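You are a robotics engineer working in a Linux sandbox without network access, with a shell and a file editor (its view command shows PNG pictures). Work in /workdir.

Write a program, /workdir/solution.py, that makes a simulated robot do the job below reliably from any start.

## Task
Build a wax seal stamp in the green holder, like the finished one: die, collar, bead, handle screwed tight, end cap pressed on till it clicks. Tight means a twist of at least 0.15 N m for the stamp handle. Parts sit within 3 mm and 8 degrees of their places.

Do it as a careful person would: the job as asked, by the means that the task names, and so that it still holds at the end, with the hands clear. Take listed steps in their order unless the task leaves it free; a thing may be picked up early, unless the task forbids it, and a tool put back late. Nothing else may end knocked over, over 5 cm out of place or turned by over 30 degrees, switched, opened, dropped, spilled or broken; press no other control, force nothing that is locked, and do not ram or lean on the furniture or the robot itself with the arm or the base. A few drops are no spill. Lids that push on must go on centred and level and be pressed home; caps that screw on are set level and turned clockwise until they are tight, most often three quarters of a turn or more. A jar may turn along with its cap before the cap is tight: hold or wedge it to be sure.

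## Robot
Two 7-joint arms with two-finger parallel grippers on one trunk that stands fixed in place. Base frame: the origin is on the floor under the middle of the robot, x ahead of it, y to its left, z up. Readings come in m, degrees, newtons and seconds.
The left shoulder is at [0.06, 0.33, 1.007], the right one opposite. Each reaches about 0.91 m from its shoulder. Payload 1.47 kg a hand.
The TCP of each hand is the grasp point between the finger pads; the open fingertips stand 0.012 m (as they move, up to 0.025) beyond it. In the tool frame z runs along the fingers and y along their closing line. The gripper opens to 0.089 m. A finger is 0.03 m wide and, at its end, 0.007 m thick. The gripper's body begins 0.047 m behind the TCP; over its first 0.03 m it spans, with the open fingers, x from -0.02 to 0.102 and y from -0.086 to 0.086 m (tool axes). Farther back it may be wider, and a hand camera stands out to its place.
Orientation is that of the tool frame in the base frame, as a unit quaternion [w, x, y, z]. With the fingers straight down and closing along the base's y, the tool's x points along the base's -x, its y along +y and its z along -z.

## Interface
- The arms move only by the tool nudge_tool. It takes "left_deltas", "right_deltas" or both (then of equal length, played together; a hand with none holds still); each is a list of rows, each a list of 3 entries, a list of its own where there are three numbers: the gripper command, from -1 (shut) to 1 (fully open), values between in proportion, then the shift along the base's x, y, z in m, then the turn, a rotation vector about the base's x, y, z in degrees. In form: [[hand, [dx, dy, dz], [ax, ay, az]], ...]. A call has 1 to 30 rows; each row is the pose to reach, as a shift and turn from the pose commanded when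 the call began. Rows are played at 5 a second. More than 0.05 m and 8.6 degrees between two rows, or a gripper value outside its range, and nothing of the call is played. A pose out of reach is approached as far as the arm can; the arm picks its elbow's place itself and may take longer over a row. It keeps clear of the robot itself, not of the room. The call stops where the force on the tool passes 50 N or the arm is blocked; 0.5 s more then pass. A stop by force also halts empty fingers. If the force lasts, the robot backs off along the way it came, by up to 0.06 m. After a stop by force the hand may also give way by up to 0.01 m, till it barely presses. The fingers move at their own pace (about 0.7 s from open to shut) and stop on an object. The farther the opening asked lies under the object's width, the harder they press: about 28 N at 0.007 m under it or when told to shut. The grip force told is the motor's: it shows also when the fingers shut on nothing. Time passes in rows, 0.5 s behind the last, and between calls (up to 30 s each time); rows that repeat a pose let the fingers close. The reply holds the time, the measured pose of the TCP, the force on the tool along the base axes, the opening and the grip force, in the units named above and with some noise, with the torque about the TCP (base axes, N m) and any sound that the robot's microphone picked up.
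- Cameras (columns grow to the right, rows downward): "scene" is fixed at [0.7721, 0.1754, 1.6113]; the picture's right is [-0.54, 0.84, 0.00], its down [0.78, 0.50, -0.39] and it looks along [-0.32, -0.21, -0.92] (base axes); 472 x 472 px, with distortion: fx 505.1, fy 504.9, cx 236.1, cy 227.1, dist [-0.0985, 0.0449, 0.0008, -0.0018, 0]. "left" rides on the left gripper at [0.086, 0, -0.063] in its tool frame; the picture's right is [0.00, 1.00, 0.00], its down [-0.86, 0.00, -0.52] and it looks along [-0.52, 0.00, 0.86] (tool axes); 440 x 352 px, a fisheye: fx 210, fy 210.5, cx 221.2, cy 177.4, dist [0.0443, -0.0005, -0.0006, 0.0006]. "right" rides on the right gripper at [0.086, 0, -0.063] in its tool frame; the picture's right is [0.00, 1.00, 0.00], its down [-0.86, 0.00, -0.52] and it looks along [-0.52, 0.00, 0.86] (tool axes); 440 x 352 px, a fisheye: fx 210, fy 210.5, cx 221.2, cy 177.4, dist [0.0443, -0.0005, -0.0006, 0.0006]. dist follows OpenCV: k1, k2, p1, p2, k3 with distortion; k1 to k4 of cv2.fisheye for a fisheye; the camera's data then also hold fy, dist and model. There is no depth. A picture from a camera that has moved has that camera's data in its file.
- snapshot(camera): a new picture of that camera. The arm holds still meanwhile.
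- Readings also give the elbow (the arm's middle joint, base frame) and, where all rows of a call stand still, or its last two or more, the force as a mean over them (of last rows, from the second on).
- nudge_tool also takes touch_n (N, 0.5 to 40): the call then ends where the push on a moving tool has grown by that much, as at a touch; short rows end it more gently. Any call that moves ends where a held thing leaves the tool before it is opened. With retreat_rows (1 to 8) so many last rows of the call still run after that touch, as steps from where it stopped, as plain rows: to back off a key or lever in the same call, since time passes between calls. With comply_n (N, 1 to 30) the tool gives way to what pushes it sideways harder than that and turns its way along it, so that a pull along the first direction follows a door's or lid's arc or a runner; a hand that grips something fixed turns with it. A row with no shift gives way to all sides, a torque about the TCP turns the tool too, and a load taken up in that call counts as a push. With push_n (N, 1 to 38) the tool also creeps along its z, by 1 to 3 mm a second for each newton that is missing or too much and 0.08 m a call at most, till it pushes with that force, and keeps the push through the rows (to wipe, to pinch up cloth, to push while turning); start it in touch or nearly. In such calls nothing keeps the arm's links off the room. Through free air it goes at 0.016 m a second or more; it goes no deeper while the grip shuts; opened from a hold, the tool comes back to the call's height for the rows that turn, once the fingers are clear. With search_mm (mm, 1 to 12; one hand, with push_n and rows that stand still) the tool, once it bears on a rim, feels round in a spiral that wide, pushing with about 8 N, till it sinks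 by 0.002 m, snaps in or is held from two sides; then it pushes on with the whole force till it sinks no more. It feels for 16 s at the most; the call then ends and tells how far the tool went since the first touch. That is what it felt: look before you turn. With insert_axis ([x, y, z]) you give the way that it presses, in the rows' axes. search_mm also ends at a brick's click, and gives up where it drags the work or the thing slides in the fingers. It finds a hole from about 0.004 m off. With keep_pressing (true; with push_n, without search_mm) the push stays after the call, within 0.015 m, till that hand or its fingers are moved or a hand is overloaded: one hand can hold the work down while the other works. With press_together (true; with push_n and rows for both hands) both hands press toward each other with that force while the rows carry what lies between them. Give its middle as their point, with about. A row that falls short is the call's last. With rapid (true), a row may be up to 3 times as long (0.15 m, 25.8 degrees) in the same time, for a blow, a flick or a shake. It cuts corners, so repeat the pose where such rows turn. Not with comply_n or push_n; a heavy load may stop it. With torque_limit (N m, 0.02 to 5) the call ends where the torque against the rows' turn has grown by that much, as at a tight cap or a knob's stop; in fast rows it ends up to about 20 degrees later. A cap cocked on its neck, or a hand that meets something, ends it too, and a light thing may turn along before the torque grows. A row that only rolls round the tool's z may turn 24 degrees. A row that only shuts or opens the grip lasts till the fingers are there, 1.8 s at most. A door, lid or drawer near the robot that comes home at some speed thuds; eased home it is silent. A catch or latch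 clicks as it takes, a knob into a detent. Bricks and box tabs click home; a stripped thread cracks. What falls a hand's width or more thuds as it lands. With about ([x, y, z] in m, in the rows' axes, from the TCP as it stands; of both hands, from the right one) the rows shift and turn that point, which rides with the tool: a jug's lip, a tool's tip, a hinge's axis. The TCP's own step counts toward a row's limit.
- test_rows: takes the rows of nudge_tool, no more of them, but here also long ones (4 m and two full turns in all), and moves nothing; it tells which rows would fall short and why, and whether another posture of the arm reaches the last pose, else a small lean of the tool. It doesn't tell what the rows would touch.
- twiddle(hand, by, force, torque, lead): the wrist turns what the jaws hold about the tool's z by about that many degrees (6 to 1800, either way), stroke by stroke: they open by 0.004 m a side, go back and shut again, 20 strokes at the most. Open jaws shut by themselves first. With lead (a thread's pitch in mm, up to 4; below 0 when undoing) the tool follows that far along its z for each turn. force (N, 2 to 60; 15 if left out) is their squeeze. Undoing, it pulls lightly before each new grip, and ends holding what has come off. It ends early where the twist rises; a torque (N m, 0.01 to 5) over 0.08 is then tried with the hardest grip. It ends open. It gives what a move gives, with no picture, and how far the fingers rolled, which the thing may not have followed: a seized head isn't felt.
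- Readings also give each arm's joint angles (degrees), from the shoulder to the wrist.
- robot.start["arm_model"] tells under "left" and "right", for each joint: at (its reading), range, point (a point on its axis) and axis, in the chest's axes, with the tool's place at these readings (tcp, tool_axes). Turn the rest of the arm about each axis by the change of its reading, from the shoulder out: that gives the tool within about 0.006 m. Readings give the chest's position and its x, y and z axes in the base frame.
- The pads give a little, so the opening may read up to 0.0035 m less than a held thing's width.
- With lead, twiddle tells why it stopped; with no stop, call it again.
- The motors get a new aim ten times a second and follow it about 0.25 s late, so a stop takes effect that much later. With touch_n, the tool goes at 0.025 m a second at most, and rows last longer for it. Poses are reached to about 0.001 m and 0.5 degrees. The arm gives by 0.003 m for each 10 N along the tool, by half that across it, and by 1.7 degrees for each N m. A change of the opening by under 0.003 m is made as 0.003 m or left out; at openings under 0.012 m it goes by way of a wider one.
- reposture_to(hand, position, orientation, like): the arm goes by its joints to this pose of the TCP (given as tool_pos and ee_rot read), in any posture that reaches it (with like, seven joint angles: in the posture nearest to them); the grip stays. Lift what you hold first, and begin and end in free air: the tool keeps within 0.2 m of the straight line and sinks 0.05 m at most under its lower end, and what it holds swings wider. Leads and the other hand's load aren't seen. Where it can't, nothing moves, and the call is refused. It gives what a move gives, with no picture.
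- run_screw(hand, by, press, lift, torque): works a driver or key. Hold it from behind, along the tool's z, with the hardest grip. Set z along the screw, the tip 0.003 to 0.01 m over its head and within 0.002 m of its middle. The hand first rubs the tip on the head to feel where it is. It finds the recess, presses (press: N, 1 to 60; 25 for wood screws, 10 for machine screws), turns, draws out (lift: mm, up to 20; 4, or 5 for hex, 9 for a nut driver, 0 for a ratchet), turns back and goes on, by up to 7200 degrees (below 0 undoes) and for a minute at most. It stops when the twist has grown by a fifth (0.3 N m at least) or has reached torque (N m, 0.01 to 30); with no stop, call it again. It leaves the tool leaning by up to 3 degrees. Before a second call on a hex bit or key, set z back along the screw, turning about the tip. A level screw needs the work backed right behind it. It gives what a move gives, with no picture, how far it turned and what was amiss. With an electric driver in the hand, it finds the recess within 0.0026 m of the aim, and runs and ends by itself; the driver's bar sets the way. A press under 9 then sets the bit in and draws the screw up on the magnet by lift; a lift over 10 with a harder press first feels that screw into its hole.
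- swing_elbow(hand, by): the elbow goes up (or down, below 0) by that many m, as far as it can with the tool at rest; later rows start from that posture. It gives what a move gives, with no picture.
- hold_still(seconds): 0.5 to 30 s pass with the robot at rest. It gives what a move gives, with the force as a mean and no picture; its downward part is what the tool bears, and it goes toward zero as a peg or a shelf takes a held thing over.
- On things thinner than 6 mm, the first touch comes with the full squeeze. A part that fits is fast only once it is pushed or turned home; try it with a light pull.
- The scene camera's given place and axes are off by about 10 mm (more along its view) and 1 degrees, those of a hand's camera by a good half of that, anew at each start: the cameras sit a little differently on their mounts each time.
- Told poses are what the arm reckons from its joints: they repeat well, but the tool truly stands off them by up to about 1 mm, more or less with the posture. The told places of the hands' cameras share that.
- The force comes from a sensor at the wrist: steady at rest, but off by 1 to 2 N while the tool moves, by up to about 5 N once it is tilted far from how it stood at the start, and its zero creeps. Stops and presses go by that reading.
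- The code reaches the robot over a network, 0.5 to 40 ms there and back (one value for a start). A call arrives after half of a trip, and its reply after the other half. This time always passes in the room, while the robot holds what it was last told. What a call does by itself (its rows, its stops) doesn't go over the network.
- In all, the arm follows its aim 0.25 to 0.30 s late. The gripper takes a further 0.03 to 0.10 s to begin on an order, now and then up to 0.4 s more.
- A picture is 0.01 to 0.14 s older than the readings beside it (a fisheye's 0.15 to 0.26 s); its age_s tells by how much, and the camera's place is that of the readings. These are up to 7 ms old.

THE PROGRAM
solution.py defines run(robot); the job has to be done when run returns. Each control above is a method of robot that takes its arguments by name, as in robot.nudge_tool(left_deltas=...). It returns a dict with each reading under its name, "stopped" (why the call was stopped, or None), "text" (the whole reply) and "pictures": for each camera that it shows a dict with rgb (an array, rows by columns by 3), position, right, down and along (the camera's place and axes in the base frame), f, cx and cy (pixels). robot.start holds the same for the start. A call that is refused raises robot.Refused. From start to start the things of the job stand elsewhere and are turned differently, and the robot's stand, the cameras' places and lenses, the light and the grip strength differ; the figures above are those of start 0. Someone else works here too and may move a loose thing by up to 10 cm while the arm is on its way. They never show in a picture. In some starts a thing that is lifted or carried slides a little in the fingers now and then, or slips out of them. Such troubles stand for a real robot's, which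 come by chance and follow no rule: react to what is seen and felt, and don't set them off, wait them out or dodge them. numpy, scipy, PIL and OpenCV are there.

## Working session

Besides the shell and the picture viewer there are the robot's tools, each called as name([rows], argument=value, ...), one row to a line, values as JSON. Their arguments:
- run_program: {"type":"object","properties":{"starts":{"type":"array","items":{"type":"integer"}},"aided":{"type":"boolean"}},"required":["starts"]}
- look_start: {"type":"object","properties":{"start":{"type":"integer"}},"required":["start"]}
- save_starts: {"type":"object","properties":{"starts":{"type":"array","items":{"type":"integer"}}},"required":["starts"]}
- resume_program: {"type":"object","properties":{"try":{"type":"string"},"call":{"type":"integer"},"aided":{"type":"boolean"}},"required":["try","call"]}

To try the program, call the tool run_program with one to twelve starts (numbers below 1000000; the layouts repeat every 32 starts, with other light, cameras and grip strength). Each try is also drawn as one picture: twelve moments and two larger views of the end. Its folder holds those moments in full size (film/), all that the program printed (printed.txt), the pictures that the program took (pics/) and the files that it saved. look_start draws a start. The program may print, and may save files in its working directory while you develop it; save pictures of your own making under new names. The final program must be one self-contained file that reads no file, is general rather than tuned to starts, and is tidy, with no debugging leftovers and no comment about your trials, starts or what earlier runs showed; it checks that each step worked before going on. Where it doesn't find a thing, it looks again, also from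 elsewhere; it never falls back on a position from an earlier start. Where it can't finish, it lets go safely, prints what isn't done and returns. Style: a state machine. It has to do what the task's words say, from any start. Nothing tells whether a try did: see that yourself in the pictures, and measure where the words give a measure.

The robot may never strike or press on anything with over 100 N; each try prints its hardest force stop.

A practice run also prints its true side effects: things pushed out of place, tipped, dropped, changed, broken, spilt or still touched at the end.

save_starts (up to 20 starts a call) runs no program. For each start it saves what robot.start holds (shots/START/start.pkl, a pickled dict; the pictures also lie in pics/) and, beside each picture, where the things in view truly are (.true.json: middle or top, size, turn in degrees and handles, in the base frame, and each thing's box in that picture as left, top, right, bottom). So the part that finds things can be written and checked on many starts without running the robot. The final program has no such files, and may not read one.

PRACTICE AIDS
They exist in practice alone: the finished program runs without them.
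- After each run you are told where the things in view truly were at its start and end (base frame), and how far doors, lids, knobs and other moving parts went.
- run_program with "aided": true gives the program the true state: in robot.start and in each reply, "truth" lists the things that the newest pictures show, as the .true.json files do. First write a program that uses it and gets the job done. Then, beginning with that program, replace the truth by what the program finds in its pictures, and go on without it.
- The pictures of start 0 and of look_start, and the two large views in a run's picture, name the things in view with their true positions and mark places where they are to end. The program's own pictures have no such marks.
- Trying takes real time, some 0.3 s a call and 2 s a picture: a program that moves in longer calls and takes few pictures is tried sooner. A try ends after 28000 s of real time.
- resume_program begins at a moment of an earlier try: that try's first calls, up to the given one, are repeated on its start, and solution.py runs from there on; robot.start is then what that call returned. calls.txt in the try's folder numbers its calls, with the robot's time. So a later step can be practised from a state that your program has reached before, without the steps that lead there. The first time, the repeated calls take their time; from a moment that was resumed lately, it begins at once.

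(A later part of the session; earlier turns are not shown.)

```bash
cd /workdir; ls; wc -l src/* dev/*.py; cat src/a_geo.py src/b_shapes.py
```

```text
dev
pics
runs
shots
solution.py
src
start0
    76 src/a_geo.py
   173 src/b_shapes.py
   244 src/c_vision.py
   135 src/d_arm.py
   176 src/e_plan.py
   349 src/f_job.py
    63 dev/ba.py
    62 dev/base.py
    38 dev/c1.py
    32 dev/cam.py
    31 dev/e1.py
    37 dev/e2.py
    74 dev/e3.py
    35 dev/e4.py
    13 dev/e5.py
    69 dev/e6.py
    18 dev/e7.py
    16 dev/e8.py
    39 dev/e9.py
    23 dev/env.py
     9 dev/g.py
    70 dev/h.py
    18 dev/h2.py
    58 dev/h3.py
    22 dev/lg.py
    10 dev/list.py
    11 dev/mont.py
    21 dev/prof.py
    14 dev/prof2.py
    50 dev/rec.py
    15 dev/show.py
    14 dev/t1.py
    12 dev/t2.py
    43 dev/t3.py
     8 dev/t4.py
    27 dev/t5.py
    17 dev/t6.py
    10 dev/t7.py
    13 dev/t8.py
    90 dev/vis0.py
     8 dev/z.py
  2243 total
from collections import Counter, namedtuple

import cv2
import numpy as np
from scipy import ndimage
from scipy.spatial.transform import Rotation

MM = 0.001
UP = np.array([0.0, 0.0, 1.0])


# ---------------------------------------------------------------- geometry

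def unit(v):
    return v / (np.linalg.norm(v, axis=-1, keepdims=True) + 1e-12)


def wrap(degrees, period=360.0):
    return (degrees + period / 2) % period - period / 2


def turn(rotvec):
    return Rotation.from_rotvec(rotvec).as_matrix()


def pose(position, rotation=None):
    T = np.eye(4)
    T[:3, 3] = position
    if rotation is not None:
        T[:3, :3] = rotation
    return T


def inverse(T):
    return pose(-T[:3, 3] @ T[:3, :3], T[:3, :3].T)


def apply(T, points):
    return points @ T[:3, :3].T + T[:3, 3]


def shifted(T, shift):
    return pose(T[:3, 3] + shift, T[:3, :3])


def euler(yaw, pitch=0.0, roll=0.0):
    return Rotation.from_euler("ZYX", [yaw, pitch, roll], degrees=True).as_matrix()


def hand_rotation(heading, tilt=0.0, lean=0.0):
    """Fingers down, camera toward `heading`; `tilt` swings them toward the camera, `lean` sideways."""
    return euler(heading, -tilt, 180.0 + lean)


def hand_angles(T):
    yaw, pitch, roll = Rotation.from_matrix(T[:3, :3]).as_euler("ZYX", degrees=True)
    return np.array([yaw, -pitch, wrap(roll - 180.0)])


def bearing(v):
    return np.degrees(np.arctan2(v[1], v[0]))


def gap(a, b):
    """Distance and angle between two poses."""
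    angle = Rotation.from_matrix(a[:3, :3] @ b[:3, :3].T).magnitude()
    return np.linalg.norm(a[:3, 3] - b[:3, 3]), np.degrees(angle)


def between(a, b, step):
    """Even steps from pose a to pose b, each at most `step` and 7 degrees; a itself is left out."""
    distance, angle = gap(a, b)
    count = int(max(distance / step, angle / 7)) + 1
    swing = Rotation.from_matrix(b[:3, :3] @ a[:3, :3].T).as_rotvec()
    return [pose(a[:3, 3] * (1 - s) + b[:3, 3] * s, turn(swing * s) @ a[:3, :3]) for s in np.arange(1, count + 1) / count]


# ---------------------------------------------------------------- shapes
# An outline is an array with one row per point: place (3), tangent (3), outward normal (3) and
# kind of edge.

CREASE, RIM, BORE = 0, 1, 2


class Block:
    """A square block on the z axis, with or without a square pocket. Sizes in mm."""

    def __init__(self, colour, half, low, high, pocket=0.0):
        self.colour = colour
        self.half = np.array([half, half, (high - low) / 2]) * MM
        self.middle = UP * (high + low) / 2 * MM
        self.pocket = pocket * MM

    def holds(self, points, margin=0.0):
        d = np.abs(points - self.middle)
        inside = (d < self.half + margin).all(-1)
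        if self.pocket:
            inside &= d[..., :2].max(-1) > self.pocket - margin
        return inside

    def outline(self, eye):
        rows, axes, eye = [], np.eye(3), eye - self.middle

        def line(through, along, reach, normal, silhouette):
            for t in np.linspace(-reach, reach, int(reach / (2 * MM)) + 2):
                rows.append(np.r_[self.middle + through + t * along, along, normal, silhouette])

        for a in range(3):
            b, c = (a + 1) % 3, (a + 2) % 3
            for sb, sc in ((1, 1), (1, -1), (-1, 1), (-1, -1)):
                sees_b, sees_c = sb * eye[b] > self.half[b], sc * eye[c] > self.half[c]
                normal = sb * axes[b] + sc * axes[c]
                if sees_b or sees_c:
                    line(normal * self.half, axes[a], self.half[a] - 2 * MM, normal, sees_b != sees_c)
        for a, side in ((0, 1), (0, -1), (1, 1), (1, -1)) if self.pocket else ():
            line(side * self.pocket * axes[1 - a] + self.half * UP, axes[a], self.pocket - 2 * MM, UP, CREASE)
        return np.array(rows)

    def surface(self):
        ticks = [np.linspace(-h, h, int(h / (4 * MM)) + 2) for h in self.half]
        return np.stack(np.meshgrid(*ticks), -1).reshape(-1, 3) + self.middle


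class Lathe:
    """A turned body on the z axis, from (radius, height) pairs in mm, with or without a bore."""

    def __init__(self, colour, profile, bore=0.0):
        self.colour = colour
        self.profile = np.array(profile, float) * MM
        self.bore = bore * MM

    def radius(self, height):
        return np.interp(height, self.profile[:, 1], self.profile[:, 0])

    def holds(self, points, margin=0.0):
        r, z = np.hypot(points[..., 0], points[..., 1]), points[..., 2]
        between = (z > self.profile[0, 1] - margin) & (z < self.profile[-1, 1] + margin)
        return between & (r < self.radius(z) + margin)

    @staticmethod
    def rows(place, angle, tangent, normal, silhouette):
        """Outline rows from vectors given as (radial, round, up) at each angle."""
        c, s = np.cos(angle), np.sin(angle)
        columns = [k for v in (place, tangent, normal) for k in (v[0] * c - v[1] * s, v[0] * s + v[1] * c, v[2])]
        return np.stack(np.broadcast_arrays(*columns, silhouette), -1).reshape(-1, 10)

    def outline(self, eye):
        p = np.vstack([[0, self.profile[0, 1]], self.profile, [0, self.profile[-1, 1]]])
        step = np.diff(p, axis=0)
        normal = unit(np.c_[step[:, 1], -step[:, 0]])
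        away, toward = np.hypot(eye[0], eye[1]), np.arctan2(eye[1], eye[0])
        limit = normal[:, 0] * p[:-1, 0] - normal[:, 1] * (eye[2] - p[:-1, 1])
        angle = np.linspace(0, 2 * np.pi, 40, endpoint=False)
        facing = normal[:, :1] * away * np.cos(angle) > limit[:, None]
        parts = []
        for j in range(1, len(step)):
            before, after = normal[j - 1], normal[j]
            if before[0] * after[1] > before[1] * after[0]:
                rim = facing[j - 1] != facing[j]
                keep = rim | (facing[j] & (before @ after < 0.3))
                mean = before + after
                parts.append(self.rows((p[j, 0], 0, p[j, 1]), angle[keep] + toward, (0, 1, 0),
                                       (mean[0], 0, mean[1]), rim[keep]))
        for j in np.flatnonzero(normal[:, 0] * away > np.abs(limit)):
            count = max(1, int(np.linalg.norm(step[j]) / (1.5 * MM)))
            q = p[j] + step[j] * ((np.arange(count) + 0.5) / count)[:, None]
            sides = toward + np.array([[-1], [1]]) * np.arccos(limit[j] / (normal[j, 0] * away))
            parts.append(self.rows((q[:, 0], 0, q[:, 1]), sides, (-normal[j, 1], 0, normal[j, 0]),
                                   (normal[j, 0], 0, normal[j, 1]), RIM))
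        for height, side in ((p[0, 1], -1), (p[-1, 1], 1)) if self.bore else ():
            if side * (eye[2] - height) > 0:
                parts.append(self.rows((self.bore, 0, height), angle, (0, 1, 0), (-1, 0, 0), BORE))
        return np.vstack(parts)

    def surface(self):
        low, high = self.profile[[0, -1], 1]
        z = np.linspace(low, high, int((high - low) / (5 * MM)) + 2)[:, None]
        angle = np.linspace(0, 2 * np.pi, 12, endpoint=False)
        return self.rows((self.radius(z), 0, z), angle, UP, UP, 0)[:, :3]


SOLIDS = {
    "holder": [Block("green", 42.2, 3, 21), Block("green", 23.3, 21, 26.4, pocket=13.3)],
    "die": [Block("brass", 12.1, 0, 12.6), Lathe("brass", [(3.7, 12.6), (3.7, 47.7), (2.8, 48.7)])],
    "collar": [Lathe("steel", [(10.2, 0), (10.2, 3), (8.5, 5), (8.5, 8.5), (10.4, 10.8), (10.5, 12.2)], bore=3.9)],
    "bead": [Lathe("blue", [(8, 0), (11, 1.7), (12.3, 4.2), (12.8, 6.8), (12.5, 9.2), (11.3, 11.4), (8, 13.1)], bore=3.9)],
    "handle": [Lathe("brown", [(10.4, 0), (10.4, 4.4), (9.6, 5.4), (9.6, 11.2), (10.7, 12.7), (10.7, 15), (7.8, 17),
                               (7.6, 19.5), (8.5, 26.3), (10.3, 30.2), (13.2, 34), (15.4, 37.5), (15.8, 42),
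                               (15.6, 49), (14.9, 52)]),
               Lathe("brown", [(5.5, 52), (5.5, 58)])],
    "cap": [Lathe("brass", [(13.1, 0), (13.1, 8.8), (11.9, 10.4)])],
}
ORDER = ["die", "collar", "bead", "handle", "cap"]
SEAT = {"die": 22 * MM, "collar": 34.6 * MM, "bead": 46.8 * MM, "handle": 60 * MM, "cap": 112 * MM}


class Thing:
    """A rigid thing: solids, each at its height on the thing's z axis, and where the thing is."""

    def __init__(self, name, where=None):
        self.name, self.pose = name, where
        if name == "sample":
            self.solids = [(s, SEAT[part] - SEAT["die"]) for part in ORDER for s in SOLIDS[part]]
        else:
            self.solids = [(s, 0.0) for s in SOLIDS[name]]
        self.points = np.vstack([s.surface() + UP * z for s, z in self.solids])
        self.height = self.points[:, 2].max()
        self.square = isinstance(self.solids[0][0], Block)

    @property
    def upright(self):
        return self.pose[2, 2] > 0.9

    @property
    def middle(self):
        return apply(self.pose, UP * self.height / 2)

    def holds(self, points, margin=0.0):
        local = apply(inverse(self.pose), points)
        return np.any([s.holds(local - UP * z, margin) for s, z in self.solids], 0)

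    def outline(self, eye):
        """The outline in the base frame, and each point's colour."""
        eye = apply(inverse(self.pose), eye)
        parts = [s.outline(eye - UP * z) + np.r_[0, 0, z, np.zeros(7)] for s, z in self.solids]
        colours = np.concatenate([[s.colour] * len(p) for (s, _), p in zip(self.solids, parts)])
        rows = np.vstack(parts)
        rows[:, :9] = (rows[:, :9].reshape(-1, 3) @ self.pose[:3, :3].T).reshape(-1, 9)
        rows[:, :3] += self.pose[:3, 3]
        return rows, colours


def fingertip(opening):
    """How far the fingertips stand beyond the TCP."""
    return np.interp(opening, [0.032, 0.045, 0.06, 0.089], [0.0248, 0.0232, 0.021, 0.012])


def gripper_boxes(opening):
    """Low and high corners of boxes round the hand, in the tool frame; the fingers come first."""
    y, tip = opening / 2 / MM, fingertip(opening) / MM
    sided = [((-16, y, tip - 13), (16, y + 7, tip)), ((-16, y, tip - 45), (16, y + 15, tip - 13)),
             ((-20, y, -62), (20, y + 30, tip - 38)), ((-20, 0, -75), (20, y + 50, tip - 52))]
    boxes = [box for low, high in sided
             for box in ((low, high), ((low[0], -high[1], low[2]), (high[0], -low[1], high[2])))]
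    boxes += [((-22, -55, -80), (22, 55, -47)), ((-38, -55, -190), (38, 55, -70)),
              ((-62, -30, -130), (0, 30, -86)), ((0, -20, -110), (120, 20, -58)),
              ((-120, -120, -320), (120, 120, -190))]
    return np.array(boxes).transpose(1, 0, 2) * MM
```

```bash
cd /workdir; cat src/c_vision.py
```

```text
# ---------------------------------------------------------------- vision

def ramp(x, low, high):
    return np.clip((x - low) / (high - low), 0, 1)


class View:
    """One picture of a hand camera. `mount` is that camera's correction, shared by all its views."""

    def __init__(self, picture, mount, tool, opening):
        u, _, vt = np.linalg.svd(np.array([picture["right"], picture["down"], picture["along"]], float).T)
        self.told = pose(picture["position"], u @ vt)
        self.mount, self.tool, self.opening = mount, tool, opening
        self.focal = np.array([picture["f"], picture["fy"]])
        self.centre = np.array([picture["cx"], picture["cy"]])
        self.lens = np.r_[picture["dist"][3::-1], 1.0]
        self.rgb = np.asarray(picture["rgb"], np.float32)
        self.colours = self.classify()

    @property
    def camera(self):
        return self.told @ pose(self.mount[:3], turn(self.mount[3:]))

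    def project(self, points):
        q = apply(inverse(self.camera), points)
        r = np.hypot(q[..., 0], q[..., 1]) + 1e-12
        angle = np.arctan2(r, q[..., 2])
        return q[..., :2] * (angle * np.polyval(self.lens, angle ** 2) / r)[..., None] * self.focal + self.centre

    @staticmethod
    def sample(image, uv, how=cv2.INTER_LINEAR):
        grid = uv.reshape(len(uv), -1, 2).astype(np.float32)
        values = cv2.remap(image, grid, None, how, borderMode=cv2.BORDER_REPLICATE)
        return values.reshape(uv.shape[:-1] + image.shape[2:])

    def classify(self):
        """How well each pixel fits each material; the picture's commonest grey is taken as white."""
        log = np.log(cv2.GaussianBlur(self.rgb, (0, 0), 0.6) + 8)
        red, light, blue = log[..., 0] - log[..., 1], log[..., 1], log[..., 2] - log[..., 1]
        grey = (np.hypot(red, blue) < 0.18) & (self.rgb[..., 1] > 45) & (self.rgb[..., 1] < 220)
        if grey.any():
            red, light, blue = (channel - np.median(channel[grey]) for channel in (red, light, blue))
        hollow = cv2.morphologyEx(light, cv2.MORPH_BLACKHAT, cv2.getStructuringElement(cv2.MORPH_ELLIPSE, (19, 19)))
        return {"green": ramp(-red - blue, 0.06, 0.16) * ramp(-red, 0.02, 0.08) * ramp(-blue, -0.16, -0.1),
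                "blue": ramp(blue - red, 0.2, 0.5) * ramp(blue, 0.08, 0.16),
                "brass": ramp(-blue - 1.75 * red, 0.03, 0.18) * ramp(red, -0.08, -0.02) * ramp(-blue, 0.15, 0.35),
                "brown": ramp(red, 0.12, 0.25) * ramp(1.4 * red + blue, -0.03, 0.08),
                "steel": 1 - ramp(hollow, 0.15, 0.8),
                "table": ramp(-np.hypot(red, blue), -0.16, -0.1) * ramp(light, -0.7, -0.5) * ramp(-light, -0.45, -0.3)}

    def shows(self, points, margin=MM):
        """Which points lie in the picture and are not behind the robot's own fingers."""
        uv = self.project(points)
        size = np.array(self.rgb.shape[1::-1])
        framed = ((uv > 4) & (uv < size - [5, 28])).all(-1) & (np.linalg.norm(uv - self.centre, axis=-1) < 228)
        back = inverse(self.tool)
        eye, ends = apply(back, self.camera[:3, 3]), apply(back, points)
        low, high = gripper_boxes(self.opening)[:, :8]
        for corner_a, corner_b in zip(low - margin, high + margin):
            a, b = (corner_a - eye) / (ends - eye + 1e-12), (corner_b - eye) / (ends - eye + 1e-12)
            framed &= np.minimum(a, b).max(-1).clip(0) > np.maximum(a, b).min(-1).clip(None, 1)
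        return framed


class Outline:
    """The part of a thing's outline that one view can see, with its course in the picture."""

    def __init__(self, thing, view, others=()):
        eye = view.camera[:3, 3]
        rows, colours = thing.outline(eye)
        rows, colours = (a[view.shows(rows[:, :3])] for a in (rows, colours))
        ray = unit(eye - rows[:, :3])
        march = rows[:, None, :3] + ray[:, None] * np.arange(MM, 0.09, MM)[:, None]
        clear = ~thing.holds(march, -0.3 * MM).any(1)
        for other in others:
            if other is not thing and np.linalg.norm(other.middle - thing.middle) < 0.12:
                clear &= ~other.holds(march, -0.3 * MM if other.name == "holder" else 0.7 * MM).any(1)
        rows, ray, self.colour = rows[clear], ray[clear], colours[clear]
        self.points, kind = rows[:, :3], rows[:, 9]
        self.uv = view.project(self.points)
        self.jacobian = jacobian = np.stack([view.project(self.points + d) - self.uv for d in np.eye(3) * 1e-5], -1) / 1e-5
        self.along = unit(np.einsum("nij,nj->ni", jacobian, rows[:, 3:6]))
        self.across = self.along[:, ::-1] * [1, -1]
        self.slope = np.einsum("ni,nij->nj", self.across, jacobian)
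        sign = np.where((self.slope * rows[:, 6:9]).sum(1) < 0, -1, 1)[:, None]
        self.across, self.slope = self.across * sign, self.slope * sign
        beside = self.points + unit(self.slope) * 1.5 * MM
        behind = beside[:, None] - ray[:, None] * np.arange(0, 0.06, 2 * MM)[:, None]
        self.outer = (kind == RIM) & ~thing.holds(behind).any(1)
        self.telling = np.where(self.colour == "steel", kind == BORE, self.outer)
        self.trust = np.where(self.outer | (kind == BORE), 1.0, 0.4)
        self.view = view

    def material(self, uv):
        """How well the picture fits each point's own colour at uv (one row of places per point)."""
        values = np.zeros(uv.shape[:-1])
        for colour in set(self.colour):
            mine = self.colour == colour
            values[mine] = self.view.sample(self.view.colours[colour], uv[mine])
        return values

    def contrast(self, shifts, spread):
        """For each shift of the thing: how much more of its colour lies just inside than just outside."""
        uv = self.uv[:, None] + np.einsum("nij,kj->nki", self.jacobian, shifts)
        step = self.across * (np.linalg.norm(self.slope, axis=1) * spread).clip(1.5)[:, None]
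        return (self.material(uv - step[:, None]) - self.material(uv + step[:, None]))[self.telling].mean(0)

    def edges(self, reach):
        """For each point: how many pixels outward the nearest fitting edge lies, and its weight."""
        ticks = np.arange(-reach - 2, reach + 2.01, 0.25)
        line = self.uv[:, None] + self.across[:, None] * ticks[:, None]
        rgb = np.mean([self.view.sample(self.view.rgb, line + k * self.along[:, None], cv2.INTER_CUBIC)
                       for k in (-1, 0, 1)], 0)
        strength = np.linalg.norm(rgb[:, 10:-6] - rgb[:, 6:-10], axis=-1)
        mine = self.material(line)
        leaving = (mine[:, :-16] - mine[:, 16:]).clip(0)
        fitting = np.where(self.telling[:, None], leaving + (0.15 if reach < 4 else 0), 1.0 if reach < 4 else 0)
        ticks, point = ticks[8:-8], np.arange(len(line))
        best = (np.sqrt(strength) * fitting * np.exp(-0.5 * (ticks / reach) ** 2)).argmax(1)
        near = (best[:, None] + np.arange(-4, 5)).clip(0, len(ticks) - 1)
        peak = strength[point[:, None], near]
        peak = (peak - 0.6 * peak.max(1, keepdims=True)).clip(0) + 1e-9
        weight = ramp(strength[point, best], 4, 20) * fitting[point, best].clip(0, 1) * self.trust
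        return (ticks[near] * peak).sum(1) / peak.sum(1), weight


WORK_X, WORK_Y = (0.40, 0.92), (-0.48, 0.48)
TELLTALE = {"holder": ("green", 20, 85), "sample": ("brass", 98, 26), "die": ("brass", 8, 25),
            "collar": ("steel", 11, 8), "bead": ("blue", 8, 25), "handle": ("brown", 41, 32), "cap": ("brass", 8, 25)}
ON_TABLE = np.diag([0.03, 0.03, 0, 0, 0, 1.0])
MOUNT_SPREAD = np.diag([0.006] * 3 + [0.012] * 3)


def fit(freedom, views, others=(), reaches=(5, 3, 2, 2), mounts=()):
    """Moves things, and the given camera mounts, till their outlines lie on the pictures' edges.

    `freedom` maps each thing to a matrix whose columns are the motions (shift, rotation vector) that
    it may well have made.
    """
    things = list(freedom)
    total = np.zeros(6 * (len(things) + len(mounts)))
    for k, mount in enumerate(mounts, len(things)):
        total[6 * k:6 * k + 6] = np.linalg.solve(MOUNT_SPREAD, mount)
    for reach in reaches:
        slopes, misses, weights = [np.zeros((0, len(total)))], [[]], [[]]
        for view in views:
            camera = view.camera
            for i, thing in enumerate(things):
                line = Outline(thing, view, others)
                if not len(line.points):
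                    continue
                J = np.zeros((len(line.points), len(total)))
                J[:, 6 * i:6 * i + 6] = np.c_[line.slope, np.cross(line.points - thing.middle, line.slope)] @ freedom[thing]
                for k, mount in enumerate(mounts, len(things)):
                    if mount is view.mount:
                        swing = np.cross(line.points - camera[:3, 3], line.slope)
                        J[:, 6 * k:6 * k + 6] = -np.c_[line.slope @ camera[:3, :3], swing @ camera[:3, :3]] @ MOUNT_SPREAD
                miss, weight = line.edges(reach)
                slopes.append(J), misses.append(miss), weights.append(weight)
        J, miss, weight = np.vstack(slopes), np.concatenate(misses), np.concatenate(weights)
        step = np.zeros(len(total))
        for scale in np.geomspace(reach, max(0.4, reach / 5), 6):
            w = weight / (1 + ((miss - J @ step) / scale) ** 2)
            step = np.linalg.solve(J.T @ (J * w[:, None]) + np.eye(len(step)), J.T @ (w * miss) - total)
        total += step
        for thing, part in zip(things, step.reshape(-1, 6)):
            motion, middle = freedom[thing] @ part, thing.middle
            thing.pose = pose(middle + motion[:3], turn(motion[3:])) @ shifted(thing.pose, -middle)
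        for mount, part in zip(mounts, step.reshape(-1, 6)[len(things):]):
            mount += MOUNT_SPREAD @ part


def likeness(thing, views, others=(), shifts=np.zeros((1, 3))):
    """From 0 to 1 for each shift: how well the views show the thing there. NaN if none could show it."""
    total, weight = np.zeros(len(shifts)), 0.0
    for view in views:
        line = Outline(thing, view, others)
        if line.telling.sum() >= 8:
            w = line.telling.sum() * np.linalg.norm(line.slope, axis=1).mean()
            total += w * line.contrast(shifts, (5 if thing.name == "holder" else 1.6) * MM)
            weight += w
    return total / weight if weight else total + np.nan


def resting(thing, place, yaw, pitch):
    """The pose of a thing at rest with its telltale over `place`, whose z is that of the support."""
    R = euler(yaw, pitch)
    x, y, _ = R @ UP * TELLTALE[thing.name][1] * MM
    return pose(place - [x, y, (thing.points @ R[2]).min() if pitch else 0.0], R)


def candidates(thing, pitch, views, support, others):
    """The places on the support where the views agree on the thing's telltale colour."""
    colour, along, size = TELLTALE[thing.name]
    height = apply(resting(thing, UP * 0, 0, pitch), UP * along * MM)[2]
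    x, y = np.meshgrid(np.arange(*WORK_X, 3 * MM), np.arange(*WORK_Y, 3 * MM))
    grid = np.dstack([x, y, np.full_like(x, support + height)])
    total, weight = np.zeros_like(x), np.zeros_like(x)
    for view in views:
        ray = view.camera[:3, 3] - grid
        w = view.shows(grid, 3 * MM) * (unit(ray)[..., 2] / np.linalg.norm(ray, axis=-1) * 0.3) ** 2
        value = view.sample(view.colours[colour], view.project(grid))
        total += w * (1 - value if colour == "steel" else value)
        weight += w
    fused = total / (weight + 0.05)
    response = ndimage.gaussian_filter(fused, size / 12) - ndimage.gaussian_filter(fused, size / 4)
    peaks = (response == ndimage.maximum_filter(response, 7)) & (response > 0.08)
    places = grid[peaks][np.argsort(-response[peaks])] - UP * height
    return [p for p in places if all(np.linalg.norm((o.middle - p)[:2]) > 0.018 for o in others)][:5]


def find(name, views, support, others, pitches):
    """The best fitting pose of a thing at rest: (likeness, thing), or (0, None)."""
    ticks = np.arange(-5, 6) * (3 if name == "holder" else 1.5) * MM
    shifts = np.array([[x, y, 0] for x in ticks for y in ticks])
    best = (0.0, None)
    for pitch in pitches:
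        for place in candidates(Thing(name), pitch, views, support, others):
            near = sorted((v for v in views if v.shows(place[None] + UP * 0.01, 8 * MM)[0]),
                          key=lambda v: np.linalg.norm(v.camera[:3, 3] - place))[:5]
            thing, trials = Thing(name), []
            for yaw in range(0, 360 if pitch % 180 else 90 if thing.square else 1, 15):
                thing.pose = resting(thing, place, yaw, pitch)
                score = np.nan_to_num(likeness(thing, near[:2], others, shifts))
                trials.append((score.max(), yaw, shifted(thing.pose, shifts[score.argmax()])))
            score, _, thing.pose = max(trials)
            if score > 0.15:
                fit({thing: ON_TABLE}, near, others, reaches=(4, 3, 2))
                score = np.nan_to_num(likeness(thing, near, others)[0])
                best = max(best, (score, thing), key=lambda found: found[0])
    return best


def bare_places(views, table):
    """Places well inside the bare part of the table, and how far each is from its edge or the clutter."""
    x, y = np.meshgrid(np.arange(*WORK_X, 5 * MM), np.arange(*WORK_Y, 5 * MM))
    grid = np.dstack([x, y, np.full_like(x, table)])
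    seen = np.array([v.shows(grid, 3 * MM) for v in views])
    bare = np.array([v.sample(v.colours["table"], v.project(grid)) for v in views])
    top = ndimage.binary_fill_holes((bare * seen).sum(0) > 0.55 * seen.sum(0).clip(1))
    room = ndimage.distance_transform_edt(np.pad(top, 1))[1:-1, 1:-1][::4, ::4] * 5 * MM
    return grid[::4, ::4][room > 0.035], room[room > 0.035]
```

```bash
cd /workdir; cat src/d_arm.py src/e_plan.py
```

```text
# ---------------------------------------------------------------- arms

FULL_OPENING = 0.089
ARM_LENGTH, WRIST_BEHIND, WRIST_ASIDE = 0.649, 0.247, 0.076
EASY_POSTURE = [0, -20, 0, 125, 0, 75, 0]


class Arm:
    """One arm with its gripper and camera. `readings` is shared by both arms."""

    def __init__(self, robot, readings, name, side):
        self.robot, self.readings, self.name, self.side = robot, readings, name, side
        self.shoulder = np.add(readings["chest position"], readings["arm_model"][name]["point"][0])
        self.home = pose([0.40, 0.42 * side, 1.03], hand_rotation(0))
        self.mount = np.zeros(6)
        self.opening = FULL_OPENING

    @property
    def pose(self):
        w, x, y, z = self.readings[self.name + "_ee_rot"]
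        return pose(self.readings[self.name + "_tool_pos"], Rotation.from_quat([x, y, z, w]).as_matrix())

    @property
    def width(self):
        return self.readings[self.name + "_grip_width"]

    def call(self, control, **arguments):
        reply = getattr(self.robot, control)(**arguments)
        self.readings.update(reply)
        return reply

    def look(self):
        picture = self.robot.snapshot(camera=self.name)["pictures"][self.name]
        return View(picture, self.mount, self.pose, self.width)

    def slack(self, T):
        """How much farther the arm could stretch at this tool pose."""
        x, y, z = apply(inverse(T), self.shoulder) + UP * WRIST_BEHIND
        return ARM_LENGTH - np.hypot(np.hypot(x, y) - WRIST_ASIDE, z)

    def within_reach(self, T, slack):
        """The pose, drawn in toward the shoulder till the arm has that much slack."""
        inward = unit((self.shoulder - T[:3, 3]) * [1, 1, 0])
        for _ in range(150):
            if self.slack(T) < slack:
                T = shifted(T, inward * 2 * MM)
        return T

    def outward(self, point):
        return bearing(point - self.shoulder)

    def angles(self, T):
        """Heading, tilt and lean, the heading counted so that it never passes the shoulder's side."""
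        angles, outward = hand_angles(T), self.outward(T[:3, 3])
        angles[0] = outward + wrap(angles[0] - outward)
        return angles

    def route(self, start, goal, height):
        """Poses from start up to `height`, across and down to goal, drawn in where out of reach."""
        a, b = self.angles(start), self.angles(goal)
        way = []
        for s in np.linspace(0, 1, int(np.abs(b - a).max() / 30) + 2):
            T = pose(start[:3, 3] * (1 - s) + goal[:3, 3] * s, hand_rotation(*(a + s * (b - a))))
            T[2, 3] = max(T[2, 3], height)
            way.append(self.within_reach(T, min(0.008, self.slack(start), self.slack(goal)) - 1e-4))
        return way + [goal]

    def rows(self, poses):
        start, rows, before = self.pose, [], np.zeros(3)
        for T in poses:
            vector = Rotation.from_matrix(T[:3, :3] @ start[:3, :3].T).as_rotvec(degrees=True)
            before = min(vector, vector - 360 * unit(vector), key=lambda v: np.linalg.norm(v - before))
            rows.append([2 * self.opening / FULL_OPENING - 1, (T[:3, 3] - start[:3, 3]).tolist(), before.tolist()])
        return {self.name + "_deltas": rows}

    def can_follow(self, way):
        return "would fall short" not in self.robot.test_rows(**self.rows(way))["text"]

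    def follow(self, way, step=0.03, rest=3, **guard):
        """Moves through the poses. Returns the last reply, whose "stopped" tells why it ended early."""
        poses, here, heading = [], self.pose, np.zeros(3)
        for T in way:
            course = T[:3, 3] - here[:3, 3]
            if poses and unit(course) @ heading < 0.7:
                poses.append(here)
            poses += between(here, T, step)
            here, heading = T, unit(course)
        poses += [here] * rest
        while poses:
            count = len(poses) if len(poses) <= 30 else min(30, len(poses) - rest - 1)
            if np.any(np.greater(gap(self.pose, poses[0]), (0.045, 8.4))):
                raise Trouble("the %s arm fell short of its way" % self.name)
            reply = self.call("nudge_tool", **self.rows(poses[:count]), **guard)
            poses = [] if reply["stopped"] else poses[count:]
        return reply

    def go(self, way, step=0.03):
        """Moves through free air and checks that the hand has arrived."""
        reply = self.follow(way, step)
        distance, angle = gap(self.pose, way[-1])
        if reply["stopped"] or distance > 0.004 or angle > 2:
            raise Trouble(reply["stopped"] or "the %s arm fell short" % self.name)

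    def settle(self, T):
        """Goes to a nearby pose as exactly as the arm can."""
        self.go([T], step=0.01)
        for _ in range(2):
            if np.linalg.norm((self.pose - T)[:2, 3]) > 0.2 * MM:
                self.follow([T], rest=1)

    def feel(self, T, force, step=MM):
        """Moves toward the pose till the tool meets `force`. Returns the reply."""
        return self.follow([T], step, rest=1, touch_n=force)

    def grip(self, opening):
        self.opening = float(np.clip(opening, 0, FULL_OPENING))
        self.call("nudge_tool", **self.rows([self.pose] * 3))

    def go_home(self, height):
        """Parks the arm at its own side, in an easy posture."""
        if gap(self.pose, self.home)[0] > 0.01:
            self.follow(self.route(self.pose, self.home, height))
        if np.abs(np.subtract(self.readings[self.name + "_joint angles"], EASY_POSTURE)).max() > 50:
            self.reposture()

    def reposture(self):
        x, y, z, w = Rotation.from_matrix(self.home[:3, :3]).as_quat()
        self.call("reposture_to", hand=self.name, position=self.home[:3, 3].tolist(),
                  orientation=[w, x, y, z], like=EASY_POSTURE)


class Trouble(Exception):
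    """A move didn't go as it was meant to."""


# ---------------------------------------------------------------- planning

# For each part, in mm: the height on its axis where the pads take it, its width there, and how far
# the fingertips may reach past that point.
HOLDS = {"die": (36, 7.4, 13), "collar": (6.5, 20.5, 6), "bead": (6.8, 25.6, 6), "handle": (44.5, 31.6, 16.5),
         "cap": (6.2, 26.3, 6)}
# The height above the table at which each part first meets the work, and at which it comes to rest.
ENTRY = {"die": 26.8 * MM, "collar": 71 * MM, "bead": 71 * MM, "handle": 71 * MM, "cap": 118 * MM}
REST = dict(SEAT, handle=65 * MM, cap=113.3 * MM)
HOVER = 35 * MM
VIEW_GAP = 18 * MM
HEADINGS = np.arange(-135, 136, 15)

Plan = namedtuple("Plan", "arm angles place aim")


def opening_for(name):
    return (HOLDS[name][1] + 16) * MM


def obstacle_points(things):
    """Points on the things, with all the room beneath them filled in."""
    points = [apply(t.pose, t.points) for t in things]
    points += [p - UP * drop for t, p in zip(things, points) if t.height > 0.05 for drop in (0.02, 0.04)]
    return np.vstack(points)


def box_distance(points, T, low, high):
    local = apply(inverse(T), points)[:, None]
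    return np.linalg.norm(np.maximum(low - local, local - high).clip(0), axis=-1).min()


def lowest(T, low, high):
    """The height of the lowest corner of boxes that are given in the frame T."""
    return T[2, 3] + np.minimum(low * T[2, :3], high * T[2, :3]).sum(-1).min()


def strain(arm, T, opening, obstacles, table):
    """How awkward a tool pose is for an arm; infinite if it is out of reach or would touch something."""
    slack = arm.slack(T)
    twist = abs(arm.angles(T)[0] - arm.outward(T[:3, 3]))
    if slack < 0.5 * MM or twist > 140:
        return np.inf
    low, high = gripper_boxes(opening)
    room = box_distance(obstacles, T, low, high)
    if room < 3 * MM or lowest(T, low[4:], high[4:]) < table + 8 * MM:
        return np.inf
    return (twist / 100) ** 2 + 2 * ramp(-slack, -0.03, 0) ** 2 + 6 * ramp(-room, -0.022, 0) ** 2


def grasp_pose(thing, heading, tilt, lean):
    """The tool pose that takes the thing with the fingertips just clear of its support, or None."""
    height, width, past = np.array(HOLDS[thing.name]) * MM
    R = turn(np.radians(lean) * thing.pose[:3, 2]) @ hand_rotation(heading, tilt)
    aside = -np.clip(0.42 * tilt, -11, 11) * MM if thing.height < 0.02 else 0.0
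    T = pose(apply(thing.pose, UP * height) - R @ [aside, 0, fingertip(width) - past], R)
    low, high = np.hstack([gripper_boxes(w)[:, :4] for w in (width, opening_for(thing.name))])
    support = apply(thing.pose, thing.points)[:, 2].min()
    back = max(0.0, support + 1.5 * MM - lowest(T, low, high)) / -R[2, 2]
    return shifted(T, -R[:, 2] * back) if past - back > 2 * MM else None


def grasps(thing, arm):
    """All the ways to take a thing, as (cost, (heading, tilt, lean))."""
    if thing.upright:
        outward = arm.outward(thing.middle)
        return [(t / 12 + (t / 20) ** 2, (outward + h, t, 0)) for h in HEADINGS for t in (0, 8, 15, 20, 25, 30)]
    return [(abs(lean) / 8 + (t / 40) ** 2, (bearing(thing.pose[:3, 2]) + flip, t, lean))
            for flip in (0, 180) for t in range(-45, 46, 5) for lean in (0, -10, 10, -20, 20)]


def slant(hold):
    """The tilt of the tool at which a thing, held at the pose `hold` in the tool frame, is upright."""
    return np.degrees(np.arctan2(hold[0, 2], -hold[2, 2]))


def placing_pose(hold, foot, heading, tilt=None):
    """The tool pose that brings a held thing's foot to `foot`, upright unless a tilt is given."""
    R = hand_rotation(heading, slant(hold) if tilt is None else tilt)
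    return pose(foot - R @ hold[:3, 3], R)


def square_heading(hold, holder, heading):
    """The heading nearest to the given one at which the held die lines up with the pocket."""
    die = placing_pose(hold, UP, heading) @ hold
    return heading + wrap(bearing(holder.pose[:3, 0]) - bearing(die[:3, 0]), 90)


class Planner:
    """Chooses arm, grasp and destination for a part: onto the stamp if it can, else a step toward that."""

    def __init__(self, job, thing):
        self.job, self.thing, self.table = job, thing, job.table
        self.opening = opening_for(thing.name)
        self.holder = job.things["holder"]
        self.all = obstacle_points(job.others(thing.name))
        self.loose = obstacle_points([t for t in job.others(thing.name) if t.name not in job.built + ["holder"]])
        self.known = {}

    def strain(self, arm, T, lift, obstacles):
        """The strain of a pose that is reached from `lift` above."""
        key = (arm.name, T.round(3).tobytes())
            clear = arm.slack(shifted(T, UP * lift)) > 0.5 * MM
            self.known[key] = strain(arm, T, self.opening, obstacles, self.table) if clear else np.inf

    def picks(self):
        found = []
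        for arm in self.job.arms:
            for cost, angles in grasps(self.thing, arm):
                T = grasp_pose(self.thing, *angles)
                if T is not None:
                    found.append((cost + self.strain(arm, T, HOVER, self.all), arm, angles, T))
        return sorted((f for f in found if f[0] < np.inf), key=lambda f: f[0])

    def spots(self):
        """A few free places from which the builder's arm can take a part, as (cost, place)."""
        places, room = self.job.bare
        free = np.linalg.norm(places[:, None, :2] - self.all[:, :2], axis=-1).min(1)
        reach = np.linalg.norm((places - self.job.builder.shoulder)[:, :2], axis=1)
        cost = (3 * ramp(-room, -0.09, -0.035) ** 2 + 5 * ramp(-free, -0.1, -0.03) ** 2 + 5 * ramp(reach, 0.62, 0.69)
                + 3 * np.linalg.norm(places - self.thing.middle, axis=1))
        chosen = []
        for i in np.argsort(cost):
            if free[i] > 0.035 and reach[i] < 0.69 and all(np.linalg.norm(places[i] - p) > 0.05 for _, p in chosen):
                chosen.append((cost[i], places[i]))
        return chosen[:7]

    def onto_stamp(self, arm, hold, tilt):
        name = self.thing.name
        if not self.thing.upright or (name == "handle" and tilt):
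            return
        foot = self.holder.pose[:3, 3] + UP * REST[name]
        headings = arm.outward(foot) + HEADINGS
        if name == "die":
            headings = {round(square_heading(hold, self.holder, h), 1) for h in headings}
        for heading in headings:
            T = placing_pose(hold, foot, heading)
            yield self.strain(arm, T, ENTRY[name] + VIEW_GAP - REST[name], self.loose), T

    def stood_on_table(self, arm, hold, tilt):
        for cost, place in self.free if -50 < slant(hold) < 63 else ():
            for heading in arm.outward(place) + HEADINGS[1::2]:
                T = placing_pose(hold, place, heading)
                yield cost + (slant(hold) / 40) ** 2 + self.strain(arm, T, HOVER, self.all), T

    def laid_on_table(self, arm, hold, tilt):
        """Lays the thing down again, turned so that it can be stood up from there."""
        pitch = np.degrees(np.arccos(self.thing.pose[2, 2]))
        flip = 0 if wrap(slant(hold) - tilt) > 0 else 180
        laid = Thing(self.thing.name)
        for cost, place in self.free if not self.thing.upright else ():
            for heading in arm.outward(place) + HEADINGS[1::2]:
                laid.pose = resting(laid, place, heading + flip, pitch)
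                T = placing_pose(hold, laid.pose[:3, 3], heading, tilt)
                if self.strain(arm, T, HOVER, self.all) < np.inf:
                    again = grasp_pose(laid, heading + flip, -25, 0)
                    later = min(self.strain(a, again, HOVER, self.all) for a in self.job.arms)
                    yield cost + self.strain(arm, T, HOVER, self.all) + later, T

    def plans(self):
        """Plans, the best first."""
        picks, self.free = self.picks(), self.spots()
        for aim, places in (("mount", self.onto_stamp), ("stand", self.stood_on_table), ("lay", self.laid_on_table)):
            plans, usable = [], 0
            for cost, arm, angles, T in picks:
                options = sorted(places(arm, inverse(T) @ self.thing.pose, angles[1]), key=lambda o: o[0])
                options = [o for o in options[:3] if o[0] < np.inf]
                plans += [(cost + more, Plan(arm, angles, place, aim)) for more, place in options]
                usable += bool(options)
                if usable >= (60 if aim == "mount" else 12):
                    break
            yield from (plan for _, plan in sorted(plans, key=lambda p: p[0])[:14])
```

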